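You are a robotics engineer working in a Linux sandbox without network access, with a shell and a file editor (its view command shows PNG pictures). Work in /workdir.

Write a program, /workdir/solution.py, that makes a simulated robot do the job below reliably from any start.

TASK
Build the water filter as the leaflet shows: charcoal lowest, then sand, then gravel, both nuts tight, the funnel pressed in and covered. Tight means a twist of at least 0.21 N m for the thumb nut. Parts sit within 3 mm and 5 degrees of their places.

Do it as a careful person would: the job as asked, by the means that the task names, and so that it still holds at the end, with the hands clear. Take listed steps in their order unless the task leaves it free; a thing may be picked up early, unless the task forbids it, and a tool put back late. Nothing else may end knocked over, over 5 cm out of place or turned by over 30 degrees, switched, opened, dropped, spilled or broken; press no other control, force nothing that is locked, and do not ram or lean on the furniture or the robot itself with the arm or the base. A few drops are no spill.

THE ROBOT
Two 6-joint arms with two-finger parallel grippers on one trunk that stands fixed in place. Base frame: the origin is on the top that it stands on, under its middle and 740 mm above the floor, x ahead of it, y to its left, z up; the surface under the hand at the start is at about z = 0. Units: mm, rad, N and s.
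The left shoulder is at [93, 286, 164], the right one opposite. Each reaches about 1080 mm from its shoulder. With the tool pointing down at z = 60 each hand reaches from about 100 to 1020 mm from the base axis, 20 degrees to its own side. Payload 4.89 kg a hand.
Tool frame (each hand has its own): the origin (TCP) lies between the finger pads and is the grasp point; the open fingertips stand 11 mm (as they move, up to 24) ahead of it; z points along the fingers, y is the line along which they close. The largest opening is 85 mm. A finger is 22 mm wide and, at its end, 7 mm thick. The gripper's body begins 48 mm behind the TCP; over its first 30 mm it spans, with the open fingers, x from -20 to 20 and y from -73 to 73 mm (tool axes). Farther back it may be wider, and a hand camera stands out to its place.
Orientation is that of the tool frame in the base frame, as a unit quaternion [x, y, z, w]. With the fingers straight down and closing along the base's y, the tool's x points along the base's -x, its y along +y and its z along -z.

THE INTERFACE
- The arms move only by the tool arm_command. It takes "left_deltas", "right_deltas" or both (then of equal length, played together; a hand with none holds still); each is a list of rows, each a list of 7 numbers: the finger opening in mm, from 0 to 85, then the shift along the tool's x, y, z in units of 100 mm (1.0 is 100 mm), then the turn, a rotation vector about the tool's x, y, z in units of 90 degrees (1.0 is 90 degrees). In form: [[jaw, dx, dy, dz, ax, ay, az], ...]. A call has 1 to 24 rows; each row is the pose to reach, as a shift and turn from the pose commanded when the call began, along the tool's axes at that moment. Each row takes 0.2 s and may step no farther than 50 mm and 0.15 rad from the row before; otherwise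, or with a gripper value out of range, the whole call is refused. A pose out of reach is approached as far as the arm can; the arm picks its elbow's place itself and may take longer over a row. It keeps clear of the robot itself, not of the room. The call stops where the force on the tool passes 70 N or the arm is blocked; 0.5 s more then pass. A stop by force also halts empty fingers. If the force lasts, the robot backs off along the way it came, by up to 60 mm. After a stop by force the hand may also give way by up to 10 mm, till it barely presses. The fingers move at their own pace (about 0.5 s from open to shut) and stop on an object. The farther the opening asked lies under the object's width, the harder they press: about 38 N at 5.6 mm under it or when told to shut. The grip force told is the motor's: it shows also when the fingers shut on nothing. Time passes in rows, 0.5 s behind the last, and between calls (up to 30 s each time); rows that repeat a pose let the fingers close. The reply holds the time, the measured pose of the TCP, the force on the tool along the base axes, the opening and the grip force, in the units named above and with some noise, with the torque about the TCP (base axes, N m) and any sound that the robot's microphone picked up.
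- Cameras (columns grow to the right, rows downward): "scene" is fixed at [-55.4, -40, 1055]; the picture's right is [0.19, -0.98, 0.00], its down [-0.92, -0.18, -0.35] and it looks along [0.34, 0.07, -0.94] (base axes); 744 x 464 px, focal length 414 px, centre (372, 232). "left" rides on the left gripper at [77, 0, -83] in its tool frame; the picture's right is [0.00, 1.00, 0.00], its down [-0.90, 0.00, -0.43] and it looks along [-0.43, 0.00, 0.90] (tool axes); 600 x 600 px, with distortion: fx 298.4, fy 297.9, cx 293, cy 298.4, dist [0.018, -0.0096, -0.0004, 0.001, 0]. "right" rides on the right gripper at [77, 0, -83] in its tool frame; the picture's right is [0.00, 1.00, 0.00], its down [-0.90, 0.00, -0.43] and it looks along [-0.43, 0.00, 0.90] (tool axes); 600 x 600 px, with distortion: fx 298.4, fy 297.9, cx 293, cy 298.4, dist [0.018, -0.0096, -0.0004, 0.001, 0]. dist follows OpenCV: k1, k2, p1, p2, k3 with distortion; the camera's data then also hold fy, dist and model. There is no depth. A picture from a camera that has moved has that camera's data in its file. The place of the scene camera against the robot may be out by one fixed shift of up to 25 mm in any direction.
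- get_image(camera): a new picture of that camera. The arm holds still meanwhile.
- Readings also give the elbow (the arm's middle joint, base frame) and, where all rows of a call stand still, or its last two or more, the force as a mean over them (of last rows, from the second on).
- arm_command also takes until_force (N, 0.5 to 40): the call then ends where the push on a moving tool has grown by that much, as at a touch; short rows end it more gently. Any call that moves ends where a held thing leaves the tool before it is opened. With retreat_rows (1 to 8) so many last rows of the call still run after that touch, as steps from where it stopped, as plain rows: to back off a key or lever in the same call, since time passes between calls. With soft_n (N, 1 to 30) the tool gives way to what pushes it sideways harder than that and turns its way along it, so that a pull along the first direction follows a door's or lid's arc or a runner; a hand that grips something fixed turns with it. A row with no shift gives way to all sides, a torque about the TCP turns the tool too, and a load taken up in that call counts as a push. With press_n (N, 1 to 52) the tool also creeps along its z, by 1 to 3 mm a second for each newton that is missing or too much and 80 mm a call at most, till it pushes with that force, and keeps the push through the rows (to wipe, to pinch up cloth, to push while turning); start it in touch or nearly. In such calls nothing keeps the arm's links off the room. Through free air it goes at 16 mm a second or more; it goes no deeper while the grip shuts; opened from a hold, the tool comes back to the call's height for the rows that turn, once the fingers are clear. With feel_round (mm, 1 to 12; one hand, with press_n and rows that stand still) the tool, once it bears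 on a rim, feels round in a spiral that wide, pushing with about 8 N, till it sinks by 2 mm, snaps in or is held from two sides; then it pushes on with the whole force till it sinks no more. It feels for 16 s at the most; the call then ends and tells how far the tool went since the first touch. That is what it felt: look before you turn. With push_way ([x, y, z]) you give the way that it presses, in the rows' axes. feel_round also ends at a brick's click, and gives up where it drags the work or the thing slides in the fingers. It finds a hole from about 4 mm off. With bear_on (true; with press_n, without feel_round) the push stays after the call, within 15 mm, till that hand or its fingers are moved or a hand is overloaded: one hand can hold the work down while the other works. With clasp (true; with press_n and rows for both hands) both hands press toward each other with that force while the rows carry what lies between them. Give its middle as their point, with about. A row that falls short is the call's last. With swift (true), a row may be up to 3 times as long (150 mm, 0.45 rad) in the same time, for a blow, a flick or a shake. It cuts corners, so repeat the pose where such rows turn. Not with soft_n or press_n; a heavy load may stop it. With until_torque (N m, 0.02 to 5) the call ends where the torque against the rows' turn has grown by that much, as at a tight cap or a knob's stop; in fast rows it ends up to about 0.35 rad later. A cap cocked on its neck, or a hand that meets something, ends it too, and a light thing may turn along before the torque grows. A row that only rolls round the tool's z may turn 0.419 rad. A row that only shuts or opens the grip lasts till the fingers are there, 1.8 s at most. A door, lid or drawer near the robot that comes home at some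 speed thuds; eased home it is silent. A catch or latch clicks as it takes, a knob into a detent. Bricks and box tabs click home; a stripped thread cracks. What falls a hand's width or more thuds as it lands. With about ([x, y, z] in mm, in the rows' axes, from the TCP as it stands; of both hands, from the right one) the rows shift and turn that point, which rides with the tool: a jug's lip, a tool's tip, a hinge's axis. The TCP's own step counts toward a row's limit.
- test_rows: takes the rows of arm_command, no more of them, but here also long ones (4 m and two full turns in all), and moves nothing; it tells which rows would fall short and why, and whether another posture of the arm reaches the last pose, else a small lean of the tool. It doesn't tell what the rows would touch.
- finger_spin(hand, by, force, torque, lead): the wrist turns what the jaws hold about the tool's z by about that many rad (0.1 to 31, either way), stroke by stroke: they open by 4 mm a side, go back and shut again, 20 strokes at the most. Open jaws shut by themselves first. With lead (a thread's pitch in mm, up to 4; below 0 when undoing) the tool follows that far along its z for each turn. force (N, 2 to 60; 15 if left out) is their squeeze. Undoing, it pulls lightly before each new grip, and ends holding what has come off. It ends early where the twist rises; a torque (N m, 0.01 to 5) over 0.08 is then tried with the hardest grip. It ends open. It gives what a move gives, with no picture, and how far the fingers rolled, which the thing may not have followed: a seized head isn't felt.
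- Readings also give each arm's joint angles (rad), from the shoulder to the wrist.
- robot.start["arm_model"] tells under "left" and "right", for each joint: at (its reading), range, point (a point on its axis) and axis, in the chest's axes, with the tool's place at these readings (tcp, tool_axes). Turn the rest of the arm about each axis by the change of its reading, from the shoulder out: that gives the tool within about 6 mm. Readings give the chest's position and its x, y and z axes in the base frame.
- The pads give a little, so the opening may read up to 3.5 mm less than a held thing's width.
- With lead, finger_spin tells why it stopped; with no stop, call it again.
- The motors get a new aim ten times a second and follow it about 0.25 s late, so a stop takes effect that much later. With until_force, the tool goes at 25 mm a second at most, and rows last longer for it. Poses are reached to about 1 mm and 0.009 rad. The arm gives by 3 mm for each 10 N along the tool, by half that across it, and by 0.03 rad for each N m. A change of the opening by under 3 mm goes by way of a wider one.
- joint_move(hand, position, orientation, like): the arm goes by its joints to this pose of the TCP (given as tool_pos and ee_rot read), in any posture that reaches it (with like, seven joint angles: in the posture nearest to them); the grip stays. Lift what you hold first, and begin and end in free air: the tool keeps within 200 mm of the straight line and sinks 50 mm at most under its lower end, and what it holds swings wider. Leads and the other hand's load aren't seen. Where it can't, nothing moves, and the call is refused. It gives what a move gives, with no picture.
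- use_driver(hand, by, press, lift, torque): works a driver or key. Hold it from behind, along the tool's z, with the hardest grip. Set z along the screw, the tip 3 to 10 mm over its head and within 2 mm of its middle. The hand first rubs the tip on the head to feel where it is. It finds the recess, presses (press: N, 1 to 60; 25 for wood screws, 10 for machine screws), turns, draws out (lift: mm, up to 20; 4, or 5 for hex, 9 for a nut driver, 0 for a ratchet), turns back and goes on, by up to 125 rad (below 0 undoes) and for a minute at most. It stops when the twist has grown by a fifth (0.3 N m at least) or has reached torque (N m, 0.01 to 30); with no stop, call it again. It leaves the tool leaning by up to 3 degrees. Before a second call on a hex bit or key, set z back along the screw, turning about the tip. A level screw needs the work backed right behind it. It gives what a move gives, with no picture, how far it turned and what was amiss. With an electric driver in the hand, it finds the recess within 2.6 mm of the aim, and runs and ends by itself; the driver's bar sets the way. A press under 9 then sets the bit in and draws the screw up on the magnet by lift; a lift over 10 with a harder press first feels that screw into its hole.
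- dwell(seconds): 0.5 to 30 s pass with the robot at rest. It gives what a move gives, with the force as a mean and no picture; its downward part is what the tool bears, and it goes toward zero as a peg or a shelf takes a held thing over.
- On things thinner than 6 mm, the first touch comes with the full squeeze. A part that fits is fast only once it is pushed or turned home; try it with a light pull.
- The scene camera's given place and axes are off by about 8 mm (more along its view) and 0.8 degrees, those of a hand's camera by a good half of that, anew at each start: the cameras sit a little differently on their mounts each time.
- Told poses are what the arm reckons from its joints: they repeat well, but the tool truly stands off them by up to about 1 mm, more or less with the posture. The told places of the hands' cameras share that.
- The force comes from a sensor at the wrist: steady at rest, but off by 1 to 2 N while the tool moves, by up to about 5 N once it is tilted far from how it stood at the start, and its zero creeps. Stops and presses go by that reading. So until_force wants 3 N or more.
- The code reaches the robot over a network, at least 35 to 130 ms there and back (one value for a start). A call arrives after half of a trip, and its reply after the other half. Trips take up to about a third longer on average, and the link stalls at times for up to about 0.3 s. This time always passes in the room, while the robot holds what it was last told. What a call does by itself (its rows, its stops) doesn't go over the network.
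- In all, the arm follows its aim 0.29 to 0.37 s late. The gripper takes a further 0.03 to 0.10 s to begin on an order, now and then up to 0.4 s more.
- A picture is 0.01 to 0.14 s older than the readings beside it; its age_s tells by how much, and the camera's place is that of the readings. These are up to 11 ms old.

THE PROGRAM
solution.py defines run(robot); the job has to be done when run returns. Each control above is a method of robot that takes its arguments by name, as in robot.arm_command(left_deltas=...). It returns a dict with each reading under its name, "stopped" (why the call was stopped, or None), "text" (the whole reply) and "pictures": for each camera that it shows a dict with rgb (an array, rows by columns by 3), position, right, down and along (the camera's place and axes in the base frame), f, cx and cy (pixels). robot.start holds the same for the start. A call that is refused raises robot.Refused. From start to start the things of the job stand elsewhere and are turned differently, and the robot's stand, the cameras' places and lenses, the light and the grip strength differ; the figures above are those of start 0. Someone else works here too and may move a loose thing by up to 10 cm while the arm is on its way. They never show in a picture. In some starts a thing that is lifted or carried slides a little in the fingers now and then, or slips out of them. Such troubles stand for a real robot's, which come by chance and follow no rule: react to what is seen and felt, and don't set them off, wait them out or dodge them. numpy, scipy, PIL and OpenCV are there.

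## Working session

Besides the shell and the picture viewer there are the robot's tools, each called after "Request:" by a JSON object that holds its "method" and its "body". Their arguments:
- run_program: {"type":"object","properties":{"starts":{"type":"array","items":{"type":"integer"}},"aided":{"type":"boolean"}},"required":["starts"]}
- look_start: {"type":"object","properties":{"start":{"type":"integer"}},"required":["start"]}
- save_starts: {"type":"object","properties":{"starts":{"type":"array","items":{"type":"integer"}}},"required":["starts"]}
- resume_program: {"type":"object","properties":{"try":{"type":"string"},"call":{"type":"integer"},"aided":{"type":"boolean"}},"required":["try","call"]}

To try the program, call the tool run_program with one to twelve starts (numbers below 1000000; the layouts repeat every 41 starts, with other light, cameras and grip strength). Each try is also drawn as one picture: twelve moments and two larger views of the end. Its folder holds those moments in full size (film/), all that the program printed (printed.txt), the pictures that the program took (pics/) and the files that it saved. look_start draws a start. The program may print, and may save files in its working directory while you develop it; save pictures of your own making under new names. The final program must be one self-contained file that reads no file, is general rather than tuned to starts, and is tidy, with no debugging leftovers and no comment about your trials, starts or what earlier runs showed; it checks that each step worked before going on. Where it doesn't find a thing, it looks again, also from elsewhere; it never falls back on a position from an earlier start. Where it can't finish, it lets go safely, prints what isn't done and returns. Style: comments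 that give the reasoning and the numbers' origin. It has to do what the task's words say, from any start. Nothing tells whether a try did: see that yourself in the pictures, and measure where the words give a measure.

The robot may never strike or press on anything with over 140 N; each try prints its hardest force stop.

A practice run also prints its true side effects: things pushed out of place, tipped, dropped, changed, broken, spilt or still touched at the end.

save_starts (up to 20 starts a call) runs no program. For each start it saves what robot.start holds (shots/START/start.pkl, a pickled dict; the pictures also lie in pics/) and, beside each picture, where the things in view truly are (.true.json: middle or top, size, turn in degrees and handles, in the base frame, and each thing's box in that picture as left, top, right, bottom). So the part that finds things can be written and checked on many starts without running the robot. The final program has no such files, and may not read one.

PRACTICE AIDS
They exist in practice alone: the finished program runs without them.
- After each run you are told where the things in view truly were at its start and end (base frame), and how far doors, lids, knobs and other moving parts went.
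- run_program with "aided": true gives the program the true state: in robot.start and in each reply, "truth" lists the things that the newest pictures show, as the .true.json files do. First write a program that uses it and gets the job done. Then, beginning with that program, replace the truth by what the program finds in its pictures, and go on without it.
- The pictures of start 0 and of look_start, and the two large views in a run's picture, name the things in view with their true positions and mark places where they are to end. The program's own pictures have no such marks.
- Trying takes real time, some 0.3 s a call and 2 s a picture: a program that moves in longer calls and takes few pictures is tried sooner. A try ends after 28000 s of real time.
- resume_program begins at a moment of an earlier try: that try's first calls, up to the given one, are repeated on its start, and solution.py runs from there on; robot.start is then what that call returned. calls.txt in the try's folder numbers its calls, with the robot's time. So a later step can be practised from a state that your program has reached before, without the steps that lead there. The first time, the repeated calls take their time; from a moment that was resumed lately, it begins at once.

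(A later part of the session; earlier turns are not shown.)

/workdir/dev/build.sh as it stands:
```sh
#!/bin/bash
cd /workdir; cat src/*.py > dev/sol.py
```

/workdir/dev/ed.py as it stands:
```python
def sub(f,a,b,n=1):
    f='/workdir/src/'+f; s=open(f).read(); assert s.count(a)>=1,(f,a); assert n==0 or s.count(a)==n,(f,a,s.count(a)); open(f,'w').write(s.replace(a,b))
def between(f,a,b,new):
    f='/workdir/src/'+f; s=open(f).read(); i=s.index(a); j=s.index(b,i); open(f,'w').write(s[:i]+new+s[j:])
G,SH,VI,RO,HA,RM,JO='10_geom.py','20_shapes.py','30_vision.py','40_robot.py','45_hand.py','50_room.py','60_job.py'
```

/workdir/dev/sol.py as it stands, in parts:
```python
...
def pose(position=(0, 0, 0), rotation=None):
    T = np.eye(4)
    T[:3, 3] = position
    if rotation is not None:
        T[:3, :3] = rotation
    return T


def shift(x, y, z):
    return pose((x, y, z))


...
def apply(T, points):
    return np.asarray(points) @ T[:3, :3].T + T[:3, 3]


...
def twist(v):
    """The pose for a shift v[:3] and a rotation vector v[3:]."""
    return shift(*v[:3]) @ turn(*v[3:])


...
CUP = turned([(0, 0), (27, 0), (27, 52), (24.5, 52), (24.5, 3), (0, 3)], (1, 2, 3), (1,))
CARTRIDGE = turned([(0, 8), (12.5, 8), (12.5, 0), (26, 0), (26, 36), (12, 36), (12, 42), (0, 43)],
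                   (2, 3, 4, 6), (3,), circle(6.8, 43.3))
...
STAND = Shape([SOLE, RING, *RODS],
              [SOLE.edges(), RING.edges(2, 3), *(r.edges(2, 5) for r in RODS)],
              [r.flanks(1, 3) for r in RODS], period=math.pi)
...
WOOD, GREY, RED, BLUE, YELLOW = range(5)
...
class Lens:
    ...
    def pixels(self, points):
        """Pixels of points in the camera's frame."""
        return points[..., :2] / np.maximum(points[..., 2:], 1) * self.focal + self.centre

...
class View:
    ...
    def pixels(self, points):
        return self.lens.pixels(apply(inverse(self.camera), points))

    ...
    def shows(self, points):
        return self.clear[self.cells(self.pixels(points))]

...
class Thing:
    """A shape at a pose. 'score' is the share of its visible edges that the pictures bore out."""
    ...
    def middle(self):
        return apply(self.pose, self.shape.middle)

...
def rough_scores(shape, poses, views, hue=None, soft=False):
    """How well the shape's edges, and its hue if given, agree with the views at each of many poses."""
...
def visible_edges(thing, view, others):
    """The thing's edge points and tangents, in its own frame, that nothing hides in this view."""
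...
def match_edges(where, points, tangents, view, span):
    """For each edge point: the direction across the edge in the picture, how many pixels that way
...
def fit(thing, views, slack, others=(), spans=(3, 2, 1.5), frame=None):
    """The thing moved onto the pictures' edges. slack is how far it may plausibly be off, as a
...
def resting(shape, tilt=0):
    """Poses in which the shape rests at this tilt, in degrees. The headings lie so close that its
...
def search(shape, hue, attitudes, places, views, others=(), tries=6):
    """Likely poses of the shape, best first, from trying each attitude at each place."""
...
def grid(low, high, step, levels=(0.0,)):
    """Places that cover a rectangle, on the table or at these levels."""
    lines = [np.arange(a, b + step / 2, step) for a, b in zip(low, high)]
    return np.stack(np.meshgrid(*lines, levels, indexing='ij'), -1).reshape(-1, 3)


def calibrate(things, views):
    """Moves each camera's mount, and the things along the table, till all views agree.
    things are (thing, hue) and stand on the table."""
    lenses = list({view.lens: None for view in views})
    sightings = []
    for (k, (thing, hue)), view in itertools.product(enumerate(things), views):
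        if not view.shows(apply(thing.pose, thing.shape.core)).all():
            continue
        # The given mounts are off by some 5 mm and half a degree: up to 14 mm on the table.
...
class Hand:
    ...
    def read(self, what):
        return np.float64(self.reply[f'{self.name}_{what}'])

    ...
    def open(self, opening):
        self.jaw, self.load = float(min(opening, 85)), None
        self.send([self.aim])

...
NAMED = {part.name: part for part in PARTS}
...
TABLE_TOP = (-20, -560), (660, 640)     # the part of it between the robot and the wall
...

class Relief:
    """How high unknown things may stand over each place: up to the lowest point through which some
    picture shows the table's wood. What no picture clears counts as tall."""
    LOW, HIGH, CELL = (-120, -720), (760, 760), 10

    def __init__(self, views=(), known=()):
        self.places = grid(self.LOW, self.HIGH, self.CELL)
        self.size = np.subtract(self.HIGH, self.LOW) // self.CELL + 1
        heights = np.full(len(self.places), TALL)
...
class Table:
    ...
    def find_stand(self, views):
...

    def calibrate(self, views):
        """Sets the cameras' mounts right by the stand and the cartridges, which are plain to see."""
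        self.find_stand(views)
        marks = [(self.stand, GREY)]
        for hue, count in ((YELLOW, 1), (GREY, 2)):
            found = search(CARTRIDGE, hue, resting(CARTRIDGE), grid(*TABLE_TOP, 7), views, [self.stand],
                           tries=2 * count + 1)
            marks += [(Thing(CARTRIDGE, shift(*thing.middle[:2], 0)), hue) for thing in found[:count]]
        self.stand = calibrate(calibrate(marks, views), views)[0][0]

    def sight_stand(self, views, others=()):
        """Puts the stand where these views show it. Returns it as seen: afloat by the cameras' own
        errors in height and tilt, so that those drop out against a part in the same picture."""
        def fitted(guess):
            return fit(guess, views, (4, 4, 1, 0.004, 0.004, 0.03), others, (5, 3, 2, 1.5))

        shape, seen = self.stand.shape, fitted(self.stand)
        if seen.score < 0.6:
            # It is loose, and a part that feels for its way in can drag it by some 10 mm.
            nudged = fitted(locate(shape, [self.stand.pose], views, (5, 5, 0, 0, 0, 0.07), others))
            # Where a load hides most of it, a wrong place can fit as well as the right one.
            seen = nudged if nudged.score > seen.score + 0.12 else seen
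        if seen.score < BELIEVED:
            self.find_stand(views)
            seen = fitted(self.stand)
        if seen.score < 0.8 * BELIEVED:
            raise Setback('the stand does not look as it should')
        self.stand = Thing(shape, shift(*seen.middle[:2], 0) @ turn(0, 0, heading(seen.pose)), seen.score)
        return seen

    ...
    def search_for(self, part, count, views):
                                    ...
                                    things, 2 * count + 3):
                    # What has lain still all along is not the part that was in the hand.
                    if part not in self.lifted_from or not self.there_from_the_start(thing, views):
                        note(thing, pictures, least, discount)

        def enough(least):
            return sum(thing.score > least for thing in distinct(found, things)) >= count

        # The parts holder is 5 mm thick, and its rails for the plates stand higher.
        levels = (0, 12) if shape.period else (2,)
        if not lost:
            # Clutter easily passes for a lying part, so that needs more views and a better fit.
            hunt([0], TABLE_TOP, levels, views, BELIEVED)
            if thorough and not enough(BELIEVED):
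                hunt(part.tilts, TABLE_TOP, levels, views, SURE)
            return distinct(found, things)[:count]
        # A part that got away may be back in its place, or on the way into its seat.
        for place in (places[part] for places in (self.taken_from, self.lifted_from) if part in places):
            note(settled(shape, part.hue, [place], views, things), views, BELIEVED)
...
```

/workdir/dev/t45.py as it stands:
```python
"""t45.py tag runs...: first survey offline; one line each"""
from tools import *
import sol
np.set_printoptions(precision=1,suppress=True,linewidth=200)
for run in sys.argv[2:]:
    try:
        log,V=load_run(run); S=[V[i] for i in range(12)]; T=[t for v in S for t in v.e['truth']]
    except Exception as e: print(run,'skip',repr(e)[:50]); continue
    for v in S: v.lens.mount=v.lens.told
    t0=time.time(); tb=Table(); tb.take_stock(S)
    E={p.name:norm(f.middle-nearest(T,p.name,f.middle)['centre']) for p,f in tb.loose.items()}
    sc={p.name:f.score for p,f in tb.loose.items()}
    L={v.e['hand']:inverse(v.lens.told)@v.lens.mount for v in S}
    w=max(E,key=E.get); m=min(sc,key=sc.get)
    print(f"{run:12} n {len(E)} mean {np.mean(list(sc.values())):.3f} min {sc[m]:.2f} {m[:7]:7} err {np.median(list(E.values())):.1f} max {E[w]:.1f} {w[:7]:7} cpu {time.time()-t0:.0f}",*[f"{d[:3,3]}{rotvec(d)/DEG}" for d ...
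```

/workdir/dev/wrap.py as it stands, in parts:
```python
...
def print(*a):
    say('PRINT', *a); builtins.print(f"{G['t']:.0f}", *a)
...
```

```bash
cd /workdir/dev; cat > /tmp/e1.py <<'EOF'
from ed import *
s=open('/workdir/src/'+VI).read()
i=s.index('def calibrate(things, views):')
s=s[:i]+'''def calibrate(marks, views):
    """Moves each camera's mount, and the marks, till all views agree. A mark is a thing, its hue
    and its slack: how far it may be off, as a twist about its middle. Returns them as moved."""
    lenses = list({view.lens: None for view in views})
    sightings = []
    for (k, (thing, hue, slack)), view in itertools.product(enumerate(marks), views):
        if view.shows(apply(thing.pose, thing.shape.core)).mean() < 0.9:
            continue
        # The given mounts are off by some 5 mm and half a degree: up to 14 mm on the table.
        poses = np.array([pose(p) @ thing.pose for p in grid((-14, -14), (14, 14), 2)])
        guess = poses[rough_scores(thing.shape, poses, [view], hue).argmax()]
        seen = fit(Thing(thing.shape, guess), [view], np.maximum(slack, (3, 3, 2, 0.01, 0.01, 0)))
        if seen.score > (0.33 if thing.shape is STAND else 0.45):
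            points, tangents = visible_edges(seen, view, ())
            across, offset, clearness = match_edges(seen.pose, points, tangents, view, 1.5)
            aim = (view.pixels(apply(seen.pose, points)) * across).sum(1) + offset
            sightings.append((k, view, points, across, aim, np.sqrt(clearness * min(30 / len(points), 1))))

    def unpack(x):
        """The unknowns are scaled so that 1 is a usual error for each."""
        moves = x.reshape(-1, 6)
        for lens, move in zip(lenses, moves):
            lens.mount = lens.told @ twist(move * (3, 3, 4, 0.007, 0.007, 0.007))
        return [pose(thing.middle) @ twist(move * slack) @ pose(-thing.middle) @ thing.pose
                for (thing, _, slack), move in zip(marks, moves[len(lenses):])]

    def errors(x):
        """An edge is found to half a pixel; arcsinh keeps a wrong one from counting for much more."""
        poses = unpack(x)
        return np.concatenate([x] + [
            weight * np.arcsinh(2 * ((view.pixels(apply(poses[k], points)) * across).sum(1) - aim))
            for k, view, points, across, aim, weight in sightings])

    best = least_squares(errors, np.zeros(6 * (len(lenses) + len(marks))), max_nfev=30).x
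    return [(Thing(thing.shape, where), *rest) for (thing, *rest), where in zip(marks, unpack(best))]
'''
open('/workdir/src/'+VI,'w').write(s)
between(RM,'    def calibrate(self, views):','    def sight_stand(','''    def calibrate(self, views):
        """Sets the cameras' mounts right by the stand and the parts that are plain to see. The
        cartridges and the cup stand on the table; the others may rest on the parts holder."""
        self.find_stand(views)
        marks = [(self.stand, GREY, (5, 5, 0, 0, 0, 0.04))]
        for name, count in (('sand', 1), ('charcoal', 2), ('funnel', 1), ('top plate', 1), ('spout plate', 1),
                            ('cup', 1)):
            shape, hue = NAMED[name].shape, NAMED[name].hue
            found = search(shape, hue, resting(shape), grid(*TABLE_TOP, 7, levels_for(shape)), views,
                           [mark[0] for mark in marks], tries=2 * count + 1)
            marks += [(Thing(shape, shift(*thing.middle[:2], 0)), hue, (5, 5, 0, 0, 0, 0)) if shape in (CARTRIDGE, CUP)
                      else (thing, hue, (5, 5, 5, 0.1, 0.1, 0.05)) for thing in found[:count]]
        self.stand = calibrate(calibrate(marks, views), views)[0][0]

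''')
sub(RM,'''        # The parts holder is 5 mm thick, and its rails for the plates stand higher.
        levels = (0, 12) if shape.period else (2,)
''','''        levels = levels_for(shape)
''')
sub(RM,'''class Relief:''','''def levels_for(shape):
    """The heights at which to look for it: the parts holder is 5 mm thick, its rails for the plates higher."""
    return (0, 12) if shape.period else (2,)


class Relief:''')
EOF
PYTHONPATH=/workdir/dev python3 /tmp/e1.py; ./build.sh; export OMP_NUM_THREADS=1 OPENBLAS_NUM_THREADS=1; python3 t45.py new 023_start33 023_start32; cat /tmp/oldA.txt /tmp/oldB.txt
```

```text
023_start33  n 11 mean 0.719 min 0.57 second  err 1.1 max 1.6 spout p cpu 94 [-2.5  0.5 -0.9][-0.  -0.2 -0.2] [ 0.4  0.4 -5.7][0.4 0.5 0. ]
023_start32  n 12 mean 0.684 min 0.57 second  err 1.2 max 1.6 spout p cpu 109 [-2.9  4.2 -4. ][-0.  -0.4 -0.2] [2.5 0.4 0.8][-0.   0.3  0.1]
014_start0   n 11 mean 0.656 min 0.49 cup     err 1.6 max 2.2 spout p cpu 55 [-3.   1.4  5.8][0.2 0.  0.2] [ 5.9 -0.1  0.5][ 0.1 -0.1  0. ]
018_start1 skip IndexError('list index out of range')
014_start2   n 12 mean 0.699 min 0.54 second  err 1.2 max 1.6 sand    cpu 75 [1.8 1.1 0.1][-0.1  0.5  0.1] [ 1.3 -0.2  4.3][-0.7 -0.1  0.1]
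014_start3   n 12 mean 0.705 min 0.56 second  err 1.4 max 2.8 second  cpu 80 [-0.5 -0.4 -5. ][-0.4 -0.   0. ] [3.1 3.7 7.6][-0.7  0.  -0.2]
014_start21  n 12 mean 0.698 min 0.56 second  err 1.2 max 1.7 lid     cpu 50 [-1.8  0.9 -0.7][-0.1 -0.5 -0.3] [0.5 5.9 2.8][ 0.1  0.5 -0.1]
021_start22  n 12 mean 0.681 min 0.56 second  err 1.3 max 1.8 top pla cpu 74 [ -1.2   0.3 -11.6][-0.1 -0.1 -0.2] [ 3.2 -8.9  2.6][0.2 0.1 0. ]
014_start23  n 12 mean 0.616 min 0.38 second  err 1.3 max 4.3 second  cpu 80 [ 4.6  0.2 -0.8][-0.1 -0.1  0. ] [-3.2 -3.6  1.4][-0.5  0.3 -0.3]
```

```bash
cd /workdir; cat src/40_robot.py src/45_hand.py src/55_clear.py; sleep 420; wc -l /tmp/oldA.txt /tmp/oldB.txt
```

```text
# ---------------------------------------------------------------------------------------------
# The arms' geometry. Link lengths are those of robot.start["arm_model"]; the links' girths were
# taken from pictures. Joint angles are the six that move, in the order of the readings.
# ---------------------------------------------------------------------------------------------

UPPER_ARM, FOREARM, WRIST_LINK, HAND_LENGTH, SIDE_STEP = 425.0, 392.0, 100.0, 242.0, 134.0
PADDING = 25.0      # the forearm and wrist bear on things this far outside the girths that they show
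MAST = np.array([[0, 0, 0, 0, 0, 50, 48.0], [-15, 0, 100, -166, 0, 800, 28.0]])


def capsule_distance(points, capsules):
    """From each point to the nearest of the capsules, given as rows of (end, end, radius)."""
    start, run = capsules[:, :3], capsules[:, 3:6] - capsules[:, :3]
    offset = points[:, None] - start
    along = np.clip((offset * run).sum(-1) / (run * run).sum(-1), 0, 1)
    return (norm(offset - along[..., None] * run) - capsules[:, 6]).min(1)


def beads(capsules):
    """Points along the capsules, 25 mm apart at most, and the radius at each."""
    counts = (norm(capsules[:, 3:6] - capsules[:, :3]) // 25 + 2).astype(int)
    points = [np.linspace(c[:3], c[3:6], n) for c, n in zip(capsules, counts)]
    return np.concatenate(points), np.repeat(capsules[:, 6], counts)


class Linkage:
    """One arm. side is 1 for the left and -1 for the right: they mirror each other."""

    def __init__(self, model, chest, side):
        self.side = side
        self.base = np.add(chest, model['point'][0])
        self.limits = np.delete(model['range'], 2, 0)

    def _plane(self, swivel):
        """The level direction in which the arm reaches, and the one to which its hand is set off."""
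        cos, sin = math.cos(swivel), math.sin(swivel)
        return np.array([cos, -self.side * sin, 0]), np.array([-sin, -self.side * cos, 0])

    def joints(self, tool):
        """The joint angles for a tool pose, or None where the arm can't take it with room to spare."""
        fingers = tool[:3, 2]
        wrist = tool[:3, 3] - HAND_LENGTH * fingers - self.base
        away = math.hypot(*wrist[:2])
        if away < SIDE_STEP + 20:
            return None
        swivel = -self.side * math.atan2(wrist[1], wrist[0]) - math.asin(SIDE_STEP / away)
        ahead, inward = self._plane(swivel)
        link = unit(np.cross(inward, fingers)) * self.side
        out, up = (wrist - WRIST_LINK * link) @ np.array([ahead, UP]).T
        bend = (out ** 2 + up ** 2 - UPPER_ARM ** 2 - FOREARM ** 2) / (2 * UPPER_ARM * FOREARM)
        if not -0.96 < bend < 0.92:
            return None
        elbow = math.acos(bend)
        shoulder = math.atan2(out, up) - math.atan2(FOREARM * math.sin(elbow), UPPER_ARM + FOREARM * bend)
        nod = shoulder + elbow + math.pi / 2 - math.atan2(link @ ahead, link[2])
        wag = math.acos(np.clip(fingers @ inward, -1, 1))
        roll = self.side * math.atan2(np.cross(link, tool[:3, 0]) @ fingers, -link @ tool[:3, 0])
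        angles = np.array([swivel, shoulder, elbow, nod, wag, roll])
        room = np.minimum(angles - self.limits[:, 0], self.limits[:, 1] - angles)
        # With the fingers along the shoulder's axis two joints line up, and the wrist would whirl.
        return angles if room.min() > 0.08 and math.sin(wag) > 0.35 else None

    def _chain(self, angles):
        swivel, shoulder, elbow, nod, wag, _ = angles
        ahead, inward = self._plane(swivel)
        upper, fore, link = (ahead * math.sin(a) + UP * math.cos(a) for a in
                             (shoulder, shoulder + elbow, shoulder + elbow + math.pi / 2 - nod))
        fingers = np.cross(link, inward) * self.side * math.sin(wag) + inward * math.cos(wag)
        return inward, upper, fore, link, fingers

    def tool(self, angles):
        inward, upper, fore, link, fingers = self._chain(angles)
        place = (self.base + UPPER_ARM * upper + FOREARM * fore + SIDE_STEP * inward
                 + WRIST_LINK * link + HAND_LENGTH * fingers)
        axes = np.stack([-link, np.cross(fingers, -link), fingers], 1)
        return pose(place, axes) @ turn(0, 0, -self.side * angles[5])

    def capsules(self, angles):
        """Rows 0 to 3 are the base and upper arm, 4 and 5 the forearm, 6 and 7 the wrist."""
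        inward, upper, fore, link, fingers = self._chain(angles)
        base, elbow = self.base, self.base + UPPER_ARM * upper
        end = elbow + FOREARM * fore
        knuckle = end + SIDE_STEP * inward
        wrist = knuckle + WRIST_LINK * link
        return np.array([np.r_[a, b, r] for a, b, r in (
            (base - 160 * UP, base + 20 * UP, 62),
            (base + 38 * inward, base + 158 * inward, 60),
            (base + 138 * inward, elbow + 138 * inward, 50),
            (elbow + 27 * inward, elbow + 147 * inward, 55),
            (elbow + 7 * inward, end + 7 * inward, 40),
            (end - 13 * inward, knuckle, 40),
            (knuckle - 10 * link, wrist + 10 * link, 40),
            (wrist - 20 * fingers, wrist + 100 * fingers, 40))])


# ---------------------------------------------------------------------------------------------
# One hand: its moves, its grip and its camera.
# ---------------------------------------------------------------------------------------------

BACK_OFF = 45.0


class Setback(Exception):
    """A step went amiss in a way that a fresh look and another try may mend."""


class Lost(Exception):
    """A part is nowhere in sight, from any place."""


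def line(start, end, step=45.0):
    """Poses along the straight way, a row apart: a row may be 50 mm and 0.15 rad long."""
    move = inverse(start) @ end
    move = np.append(move[:3, 3], rotvec(move))
    count = max(1, math.ceil(norm(move[:3]) / step), math.ceil(norm(move[3:]) / 0.14))
    return list(start @ twists(np.linspace(0 * move, move, count + 1)[1:]))


class Hand:
    """'aim' is the commanded pose, from which rows count; 'load' is what the jaws hold, as a
    thing in the tool's frame; 'bumps' are the poses at which the arm leant on something."""

    def __init__(self, robot, name, side):
        self.robot, self.name, self.side = robot, name, side
        self.reply = robot.start
        model = robot.start['arm_model'][name]
        self.linkage = Linkage(model, robot.start['chest position'], side)
        axes = Rotation.from_matrix(np.transpose(model['tool_axes']))
        self.aim = pose(self.read('tool_pos'), axes.as_matrix())
        self.lens = Lens(robot.start['pictures'][name], self.aim)
        self.jaw, self.load, self.held_width, self.bumps = 85.0, None, 0.0, []

    def read(self, what):
        return np.float64(self.reply[f'{self.name}_{what}'])

    @property
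    def opening(self):
        return round(self.held_width if self.load else self.jaw)

    def resync(self):
        """Takes the aim from the readings. The arm sags by a few mrad, which would add up if it
        were taken over each time, so the aim keeps its orientation unless that is plainly off."""
        measured = pose(self.read('tool_pos'), Rotation.from_quat(self.read('ee_rot')).as_matrix())
        if norm(rotvec(inverse(self.aim) @ measured)) < 0.015:
            measured[:3, :3] = self.aim[:3, :3]
        self.aim = measured

    def check_load(self):
        if self.load and ('left the tool' in self.reply['text'] or self.read('width') < self.held_width - 5):
            self.open(self.held_width + 8)
            raise Setback('it left the fingers')

    def rows(self, poses):
        rows, last = [], np.zeros(3)
        for step in inverse(self.aim) @ np.array(poses):
            # Past half a turn the rotation vector goes on growing rather than flip to the short way.
            short = rotvec(step)
            last = min(short, short - 2 * math.pi * unit(short), key=lambda v: norm(v - last))
            rows.append([self.jaw, *(step[:3, 3] / 100).tolist(), *(last / (math.pi / 2)).tolist()])
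        return {f'{self.name}_deltas': rows}

    def reaches(self, poses):
        """Whether the robot itself finds a way through these poses in reach."""
        samples = poses[::-math.ceil(len(poses) / 24)][::-1]
        return 'fall short' not in self.robot.test_rows(**self.rows(samples))['text']

    def send(self, poses, **options):
        """One call. Returns whether it was stopped, which only a call that feels its way may be."""
        self.reply = self.robot.arm_command(**self.rows(poses), **options)
        self.aim = poses[-1]
        stopped = self.reply['stopped']
        trouble = [words for words in ('out of reach', 'leant on something') if words in self.reply['text']]
        if stopped or trouble:
            self.resync()
        if 'leant on something' in trouble:
            self.bumps.append(self.aim)
        self.check_load()
        if trouble or stopped and (not options or 'blocked' in stopped):
            raise Setback(stopped or trouble[0])
        return bool(stopped)

    def play(self, poses, **options):
        """Runs through poses that lie a row apart. Returns whether a touch ended it."""
        while poses:
            # A row's turn counts from the call's start, so a call keeps short of half a turn.
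            turns = [norm(rotvec(inverse(self.aim) @ p)) for p in poses[:24]]
            count = next((k for k, angle in enumerate(turns) if angle > 2.4), len(turns))
            if self.send(poses[:count], **options):
                return True
            poses = poses[count:]
        return False

    def move(self, *goals, step=45.0, **options):
        corners = (self.aim, *goals)
        return self.play([p for a, b in zip(corners, goals) for p in line(a, b, step)], **options)

    def probe(self, *goals, step=5.0, force=4):
        """Moves till the last goal or a touch, and tells which. The arm stops 0.25 s late and gives
        3 mm for 10 N, so rows of 5 mm meet a thing with some 20 N more, and rows of 1.5 mm with 6."""
        return self.move(*goals, step=step, until_force=force)

    def over(self, height):
        return shift(0, 0, height) @ self.aim

    def press(self, force, **options):
        """Pushes down, then eases off by as much as the arm gave (0.35 mm a newton). Returns
        whether the push ended by itself."""
        down = -self.aim[2, :3]
        ended = self.send([self.aim] * 8, press_n=force, push_way=down.tolist(), **options)
        self.move(self.over(0.35 * max(self.read('wrist_force')[2] - 1, 0)))
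        self.settle()
        return ended

    def screw(self, torque, pitch):
        """Turns what is between the jaws for up to a minute. Returns whether it came tight."""
        self.load = None
        self.reply = self.robot.finger_spin(hand=self.name, by=31, force=15, torque=torque, lead=pitch)
        self.jaw = float(self.read('width'))
        self.resync()
        return 'rose to the torque' in self.reply['text']

    def shut(self, width):
        """Grips a thing of this width with the full force, which takes 5.6 mm under the width and
        up to 3.5 for the pads. Returns whether such a thing is there."""
        self.jaw = width - 10.0
        self.send([self.aim])
        self.held_width = float(self.read('width'))
        return -4 < self.held_width - width < 3

    def open(self, opening):
        self.jaw, self.load = float(min(opening, 85)), None
        self.send([self.aim])

    def let_go(self, opening):
        """Opens, and draws the fingers back by a little more than the pads' length."""
        self.open(opening)
        self.move(self.aim @ shift(0, 0, -BACK_OFF), step=12)

    def settle(self):
        self.reply = self.robot.dwell(seconds=0.6)
        self.resync()
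        self.check_load()

    def look(self):
        self.settle()
        picture = self.robot.get_image(camera=self.name)['pictures'][self.name]
        return View(self.lens, picture, self.read('width'))


# ---------------------------------------------------------------------------------------------
# Room to move. One hand works at a time while the other arm is swung back out of its way.
# ---------------------------------------------------------------------------------------------

PARKED = np.array([-2.6, -0.25, 1.45, 1.2, math.pi / 2, 0.0])
ROOM = 1.5          # the least gap that counts as clear of a thing whose shape is known
SPARE = 8           # so much of their margin may the arms use up on the way to a tight place
RISKY = 18          # see Clearance.risk


class Clearance:
    """The room that a hand has, with this opening and load, among all things but one part."""

    def __init__(self, hand, other, table, opening, load=None, but=None):
        self.hand, self.linkage, self.opening, self.load = hand, hand.linkage, round(opening), load
        self.parked = other.linkage.capsules(PARKED)
        self.things, self.relief = table.things(but), table.relief

    def gap(self, tool, margin=0, things=True):
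        """The least room that the arm, the hand and its load have at this pose, beyond a margin
        round the things."""
        angles = self.linkage.joints(tool)
        if angles is None:
            return -math.inf
        links = self.linkage.capsules(angles)
        bodies = [Thing(gripper(self.opening), tool)]
        bodies += [Thing(self.load.shape, tool @ self.load.pose)] if self.load else []
        skin = np.concatenate([body.skin for body in bodies])
        (wrist, wrist_girth), (arm, arm_girth) = beads(links[5:]), beads(links[2:])
        # The robot blocks a move that brings a hand or an arm within some 40 mm of the arms' capsules.
        gaps = [min(capsule_distance(body.skin[::3], np.vstack([links[:4], self.parked])).min() - least
                    for body, least in zip(bodies, (42, 20))),
                (capsule_distance(wrist, links[:3]) - wrist_girth).min() - 42,
                (capsule_distance(arm, self.parked) - arm_girth).min() - 42,
                capsule_distance(skin[::3], MAST).min() - 5,
                (capsule_distance(arm, MAST) - arm_girth).min() - PADDING,
                WALL_X - max(skin[:, 0].max(), (arm[:, 0] + arm_girth).max() + PADDING),
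                (arm[:, 2] - arm_girth).min() - PADDING,
                # The table's height is known far better than any thing's place.
                4 * bodies[0].skin[:, 2].min()]
        for thing in self.things if things else ():
            for body in bodies:
                near = thing.skin[norm(thing.skin - body.middle) < body.shape.reach + 20]
                if len(near):
                    gaps.append(body.distance(near).min() - margin)
            if capsule_distance(thing.middle[None], links[4:7])[0] < thing.shape.reach + 2 * PADDING:
                gaps.append(capsule_distance(thing.skin[::4], links[4:7]).min() - PADDING - margin)
        return min(gaps)

    def least_gap(self, tools):
        """The room at the first of these poses and at the others, by which the hand comes and goes."""
        least = math.inf
        for k, tool in enumerate(tools):
            least = min(least, self.gap(tool, SPARE) + SPARE if k else self.gap(tool))
            if least < ROOM:
                break
        return least

    def points(self, tool, load=None):
        """Points on the hand and on a load, and points round the forearm and wrist."""
        middles, girth = beads(self.linkage.capsules(self.linkage.joints(tool))[4:7])
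        rims = [middles + (girth[:, None] + PADDING) * way for way in (*np.eye(3)[:2], *-np.eye(3))]
        skins = [gripper(self.opening).skin] + ([load.skin] if load else [])
        return apply(tool, np.vstack(skins)), np.vstack(rims)

    def headroom(self, tool):
        return -self.relief.depth(np.vstack(self.points(tool, self.load))).max()

    def risk(self, tool):
        """How likely unknown things are in the way: about 1 with the fingertips among low clutter,
        and RISKY with the wrist at a leaflet. Those stand beyond x = 400, and the wrist feels no touch."""
        hand, arm = self.points(tool)
        overall = np.maximum(self.relief.depth(np.vstack([hand, arm])), 0).mean()
        wrist = self.relief.depth(arm[arm[:, 0] > 400]).max(initial=0)
        return 4 * overall + 0.4 * wrist + RISKY * any(alike(tool, bump, 0.3, 60) for bump in self.hand.bumps)

    def passable(self, start, end):
        """Whether the hand can leave a tight place along this line. Straight up it meets no thing."""
        way, aslant = line(start, end), norm(end[:2, 3] - start[:2, 3]) > 1
        return (all(self.gap(tool, SPARE, aslant) > -SPARE for tool in way[::-1])
                and not (aslant and max(map(self.risk, way)) > self.risk(way[0]) + 1))

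    def outward(self, tool, distance):
        return pose(distance * unit((tool[:3, 3] - self.linkage.base) * FLAT)) @ tool

    def climb(self, tool, level):
        """Where the tool rises to be at a level: straight above, or else farther in or out if the
        arm can't reach so high or would meet itself. None if there is no such place."""
        lifted = shift(0, 0, max(level - tool[2, 3], 0)) @ tool
        tops = (self.outward(lifted, push) for push in sorted(range(-240, 241, 30), key=abs))
        return next((top for top in tops if self.passable(tool, top)), None)

    def way_out(self, tool):
        """From where the hand can rise over all things: right there or, if it is under its own
        shoulder, farther out or back along its fingers. None if it can't get away."""
        feet = (self.outward(tool @ shift(0, 0, -back), push) for back in (0, 90, 180) for push in (0, 50, 100))
        return next((foot for foot in feet
                     if self.passable(tool, foot) and self.climb(foot, TALL + 40) is not None), None)

    def routes(self, start, goal):
        """The ways up, across by the joints and down again that clear all things, the lowest first.
        The first two and the last two corners of each lead out and in."""
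        feet = [self.way_out(end) for end in (start, goal)]
        if any(foot is None for foot in feet):
            return
        for level in np.arange(min(foot[2, 3] for foot in feet), 640, 30):
            ends = [self.climb(foot, level) for foot in feet]
            if any(end is None for end in ends):
                continue
            first, last = map(self.linkage.joints, ends)
            rough = np.array([self.linkage.tool(q)[:3, 3] for q in np.linspace(first, last, 9)])
            twisted = np.abs(last - first)[[0, 3, 4, 5]].max() + norm(rotvec(inverse(ends[0]) @ ends[1]))
            rows = math.ceil(max(8 * norm(np.diff(rough, axis=0)).max() / 44, twisted / 0.26, 1))
            sweep = [self.linkage.tool(q) for q in np.linspace(first, last, 2 * rows + 1)]
            if all(self.gap(tool, margin=15) > 0 and self.headroom(tool) > 15 for tool in sweep):
                # The arm lags and would cut the upper corners, so they are held for two rows.
                yield [feet[0], ends[0], ends[0], *sweep[2::2], ends[1], feet[1], goal]

    def way_to(self, goal):
        """The first way that the robot can follow, direct or by way of the open middle, or None."""
        start, middle = self.hand.aim, downward(350, self.hand.side * 200, 420)
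        detours = (a + b for a, b in zip(self.routes(start, middle), self.routes(middle, goal)))
        return next(filter(self.hand.reaches, itertools.chain(self.routes(start, goal), detours)), None)


  14 /tmp/oldA.txt
  15 /tmp/oldB.txt
  29 total
```

```bash
cd /workdir/dev; while pgrep -f "t45.py old" >/dev/null; do sleep 5; done; export OMP_NUM_THREADS=1 OPENBLAS_NUM_THREADS=1; (python3 t45.py new $(cat A.txt) > /tmp/newA.txt 2>&1 &) ; (python3 t45.py new $(cat B.txt) > /tmp/newB.txt 2>&1 &); cut -c1-85 /tmp/oldA.txt /tmp/oldB.txt
```

```text
014_start0   n 11 mean 0.656 min 0.49 cup     err 1.6 max 2.2 spout p cpu 55 [-3.   1
018_start1 skip IndexError('list index out of range')
014_start2   n 12 mean 0.699 min 0.54 second  err 1.2 max 1.6 sand    cpu 75 [1.8 1.1
014_start3   n 12 mean 0.705 min 0.56 second  err 1.4 max 2.8 second  cpu 80 [-0.5 -0
019_start4   n 12 mean 0.659 min 0.55 second  err 1.3 max 2.9 top pla cpu 61 [-0.1 -3
019_start5   n 12 mean 0.668 min 0.56 second  err 1.1 max 2.6 first s cpu 44 [-0.7 -2
019_start6   n 12 mean 0.713 min 0.58 second  err 0.9 max 1.7 lid     cpu 44 [-2.   2
021_start7   n 12 mean 0.692 min 0.57 second  err 1.9 max 2.5 first s cpu 41 [4.5 2.1
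019_start8   n 12 mean 0.706 min 0.57 second  err 1.2 max 1.7 spout p cpu 38 [ 1.2 -3
020_start9   n 12 mean 0.683 min 0.55 second  err 1.0 max 3.6 funnel  cpu 38 [-2.5  2
019_start10  n 12 mean 0.662 min 0.54 sand    err 1.4 max 5.1 funnel  cpu 39 [-0.9  4
019_start11  n 12 mean 0.705 min 0.57 second  err 1.1 max 2.0 first s cpu 39 [ 1.8 -7
021_start12  n 12 mean 0.672 min 0.42 second  err 1.1 max 1.7 sand    cpu 41 [-2.3 -7
021_start13  n 12 mean 0.690 min 0.53 cup     err 1.7 max 2.7 second  cpu 41 [ 0.5  1
021_start14  n 12 mean 0.657 min 0.47 second  err 1.7 max 2.6 first s cpu 42 [-4.3  0
021_start15  n 12 mean 0.705 min 0.56 second  err 1.6 max 2.3 funnel  cpu 39 [ 3.5  2
021_start16  n 12 mean 0.647 min 0.51 second  err 1.6 max 2.2 charcoa cpu 38 [ 0.5  2
021_start17  n 12 mean 0.670 min 0.58 second  err 0.9 max 1.3 gravel  cpu 46 [ 1.7 -1
014_start18  n 11 mean 0.629 min 0.54 second  err 1.6 max 2.0 top pla cpu 50 [ 1.8  2
022_start19  n 12 mean 0.677 min 0.55 second  err 1.1 max 1.8 first s cpu 49 [ 1.2  2
022_start20  n 12 mean 0.720 min 0.54 second  err 2.0 max 2.6 top pla cpu 47 [2.1 2.5
014_start21  n 12 mean 0.698 min 0.56 second  err 1.2 max 1.7 lid     cpu 50 [-1.8  0
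021_start22  n 12 mean 0.681 min 0.56 second  err 1.3 max 1.8 top pla cpu 74 [ -1.2  
014_start23  n 12 mean 0.616 min 0.38 second  err 1.3 max 4.3 second  cpu 80 [ 4.6  0
022_start24  n 12 mean 0.682 min 0.58 second  err 1.5 max 3.5 spout p cpu 63 [-2.8  2
016_start25 skip FileNotFoundError(2, 'No such file or directory')
022_start26  n 12 mean 0.663 min 0.53 second  err 1.5 max 2.6 spout p cpu 40 [-0.3  1
022_start27  n 12 mean 0.709 min 0.57 second  err 1.5 max 2.0 spout p cpu 43 [-2.3  2
014_start28  n 12 mean 0.657 min 0.44 second  err 1.1 max 1.5 second  cpu 41 [-4.3 -0
022_start29  n 11 mean 0.657 min 0.54 second  err 2.0 max 2.7 gravel  cpu 39 [  0.9  
023_start30  n 12 mean 0.689 min 0.53 second  err 1.7 max 2.3 second  cpu 38 [ 0.9  2
023_start31  n 12 mean 0.692 min 0.56 second  err 1.2 max 3.1 first s cpu 38 [-0.1  0
023_start32  n 12 mean 0.684 min 0.57 second  err 1.2 max 1.8 spout p cpu 40 [-2.9  3
023_start33  n 7 mean 0.663 min 0.49 cup     err 1.1 max 2.6 top pla cpu 40 [-1.9 -7.
014_start34  n 12 mean 0.661 min 0.57 second  err 1.5 max 2.6 spout p cpu 42 [-5.9 -1
014_start35  n 12 mean 0.682 min 0.56 second  err 1.0 max 2.4 first s cpu 40 [-1.9  2
023_start36  n 12 mean 0.677 min 0.53 second  err 1.4 max 2.2 second  cpu 38 [ 1.   2
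019_start37  n 12 mean 0.698 min 0.57 gravel  err 1.8 max 2.1 sand    cpu 41 [ 3.2 -2
023_start38  n 12 mean 0.697 min 0.50 second  err 1.1 max 3.0 first s cpu 44 [ 0.9  0
019_start39  n 12 mean 0.709 min 0.58 second  err 1.1 max 1.8 second  cpu 45 [-0.8 -0
022_start48  n 12 mean 0.662 min 0.54 second  err 1.2 max 3.0 top pla cpu 47 [-4.8 -5
022_start57  n 12 mean 0.709 min 0.60 second  err 1.0 max 1.7 spout p cpu 42 [ 2.4  0
023_start78  n 12 mean 0.692 min 0.57 gravel  err 1.6 max 2.1 funnel  cpu 45 [3. 3. 9
023_start80  n 12 mean 0.694 min 0.58 second  err 1.4 max 2.3 second  cpu 44 [5.7 0.3
```

```bash
sleep 570; wc -l /tmp/new?.txt
```

```text
   9 /tmp/newA.txt
   9 /tmp/newB.txt
  18 total
```

```bash
cd /workdir/dev; timeout 570 bash -c 'while pgrep -f "t45.py ne[w]" >/dev/null; do sleep 5; done'; wc -l /tmp/new?.txt
```

```text
  17 /tmp/newA.txt
  17 /tmp/newB.txt
  34 total
```

```bash
cd /workdir/dev; timeout 570 bash -c 'while pgrep -f "t45.py ne[w]" >/dev/null; do sleep 5; done'; cat > cmp.py <<'EOF'
import sys,re,numpy as np
def rd(t):
    D={}
    for f in 'AB':
        for l in open(f'/tmp/{t}{f}.txt'):
            m=re.match(r'(\S+)\s+n (\d+) mean (\S+) min (\S+) (.{7}) err (\S+) max (\S+) (.{7}) cpu (\d+) (.*)',l)
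            if m: D[m[1]]=(int(m[2]),float(m[3]),float(m[4]),float(m[6]),float(m[7]),int(m[9]),np.array(re.findall(r'-?\d+\.\d*',m[10]),float),m[5],m[8])
    return D
a,b=rd(sys.argv[1]),rd(sys.argv[2]); K=[k for k in a if k in b]
for k in K:
    d=np.abs(a[k][6]-b[k][6]).reshape(4,3)
    if a[k][0]!=b[k][0] or abs(a[k][1]-b[k][1])>0.012 or abs(a[k][2]-b[k][2])>0.04 or max(a[k][4],b[k][4])>3.2 or d[::2].max()>2: print(k,a[k][:5],b[k][:5],b[k][7:],'dmount',d[::2].max().round(1),d[1::2].max().round(1))
for D in (a,b): print(len(K),np.mean([D[k][:6] for k in K],0).round(3))
EOF
python3 cmp.py old new
```

```text
019_start4 (12, 0.659, 0.55, 1.3, 2.9) (12, 0.668, 0.56, 1.1, 4.1) ('second ', 'top pla') dmount 0.9 0.1
020_start9 (12, 0.683, 0.55, 1.0, 3.6) (12, 0.686, 0.55, 0.9, 3.1) ('second ', 'funnel ') dmount 0.6 0.1
019_start10 (12, 0.662, 0.54, 1.4, 5.1) (12, 0.665, 0.54, 1.2, 5.2) ('sand   ', 'funnel ') dmount 0.7 0.1
021_start12 (12, 0.672, 0.42, 1.1, 1.7) (12, 0.686, 0.49, 1.2, 1.8) ('second ', 'cup    ') dmount 1.8 0.2
021_start14 (12, 0.657, 0.47, 1.7, 2.6) (12, 0.682, 0.48, 1.7, 2.1) ('sand   ', 'gravel ') dmount 1.5 0.2
014_start23 (12, 0.616, 0.38, 1.3, 4.3) (12, 0.62, 0.38, 1.0, 5.1) ('second ', 'second ') dmount 0.7 0.1
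022_start24 (12, 0.682, 0.58, 1.5, 3.5) (12, 0.684, 0.57, 1.5, 3.4) ('second ', 'spout p') dmount 0.3 0.0
014_start28 (12, 0.657, 0.44, 1.1, 1.5) (12, 0.705, 0.52, 1.3, 3.6) ('second ', 'first s') dmount 1.4 0.4
023_start33 (7, 0.663, 0.49, 1.1, 2.6) (11, 0.719, 0.57, 1.1, 1.6) ('second ', 'spout p') dmount 7.7 1.0
023_start38 (12, 0.697, 0.5, 1.1, 3.0) (12, 0.712, 0.54, 1.0, 1.9) ('second ', 'funnel ') dmount 1.8 0.2
42 [11.81   0.681  0.54   1.36   2.405 46.69 ]
42 [11.905  0.687  0.549  1.317  2.443 70.238]
```

```bash
cd /workdir/dev; cat allsmoke.sh; cat > /tmp/e2.py <<'EOF'
from ed import *
between(RM,"            marks += [(Thing(shape, shift(*thing.middle[:2], 0)), hue, (5, 5, 0, 0, 0, 0)) if","        self.stand = calibrate(",'''            for thing in found[:count]:
                marks.append((Thing(shape, shift(*thing.middle[:2], 0)), hue, (5, 5, 0, 0, 0, 0))
                             if shape in (CARTRIDGE, CUP) else (thing, hue, (5, 5, 5, 0.1, 0.1, 0.05)))
''')
EOF
PYTHONPATH=/workdir/dev python3 /tmp/e2.py; ./build.sh; awk 'length>115' sol.py; ./allsmoke.sh 33 5 2>&1 | tail -8; cp sol.py ../solution.py
```

```text
#!/bin/bash
# allsmoke.sh layouts...: condensed smoke results
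cd /workdir/dev; printf '%s\n' "$@" | xargs -P2 -I{} sh -c 'python3 smoke.py {} > /tmp/smoke_{}.txt 2>&1'
for s in "$@"; do echo "== $s: $(grep -a -E 'grip |set_down|PRINT|rror' /tmp/smoke_$s.txt | awk '/ grip /&&!/PRINT/{ if ($9!=0 || $12>10 || $14>4 || $16<12) printf "[%s w%s l%s tl%s r%s p%s] ",substr($3,1,1),$5,$9,$12,$14,$16; next} /set_down/{printf "SET(%s) ",$2;next} {$1="";$2=""; printf "%s; ",$0}')"; done
== 33:   2] No such file or directory: '/workdir/cache/33.pkl'; 
== 5:   The filter is built.; 
```

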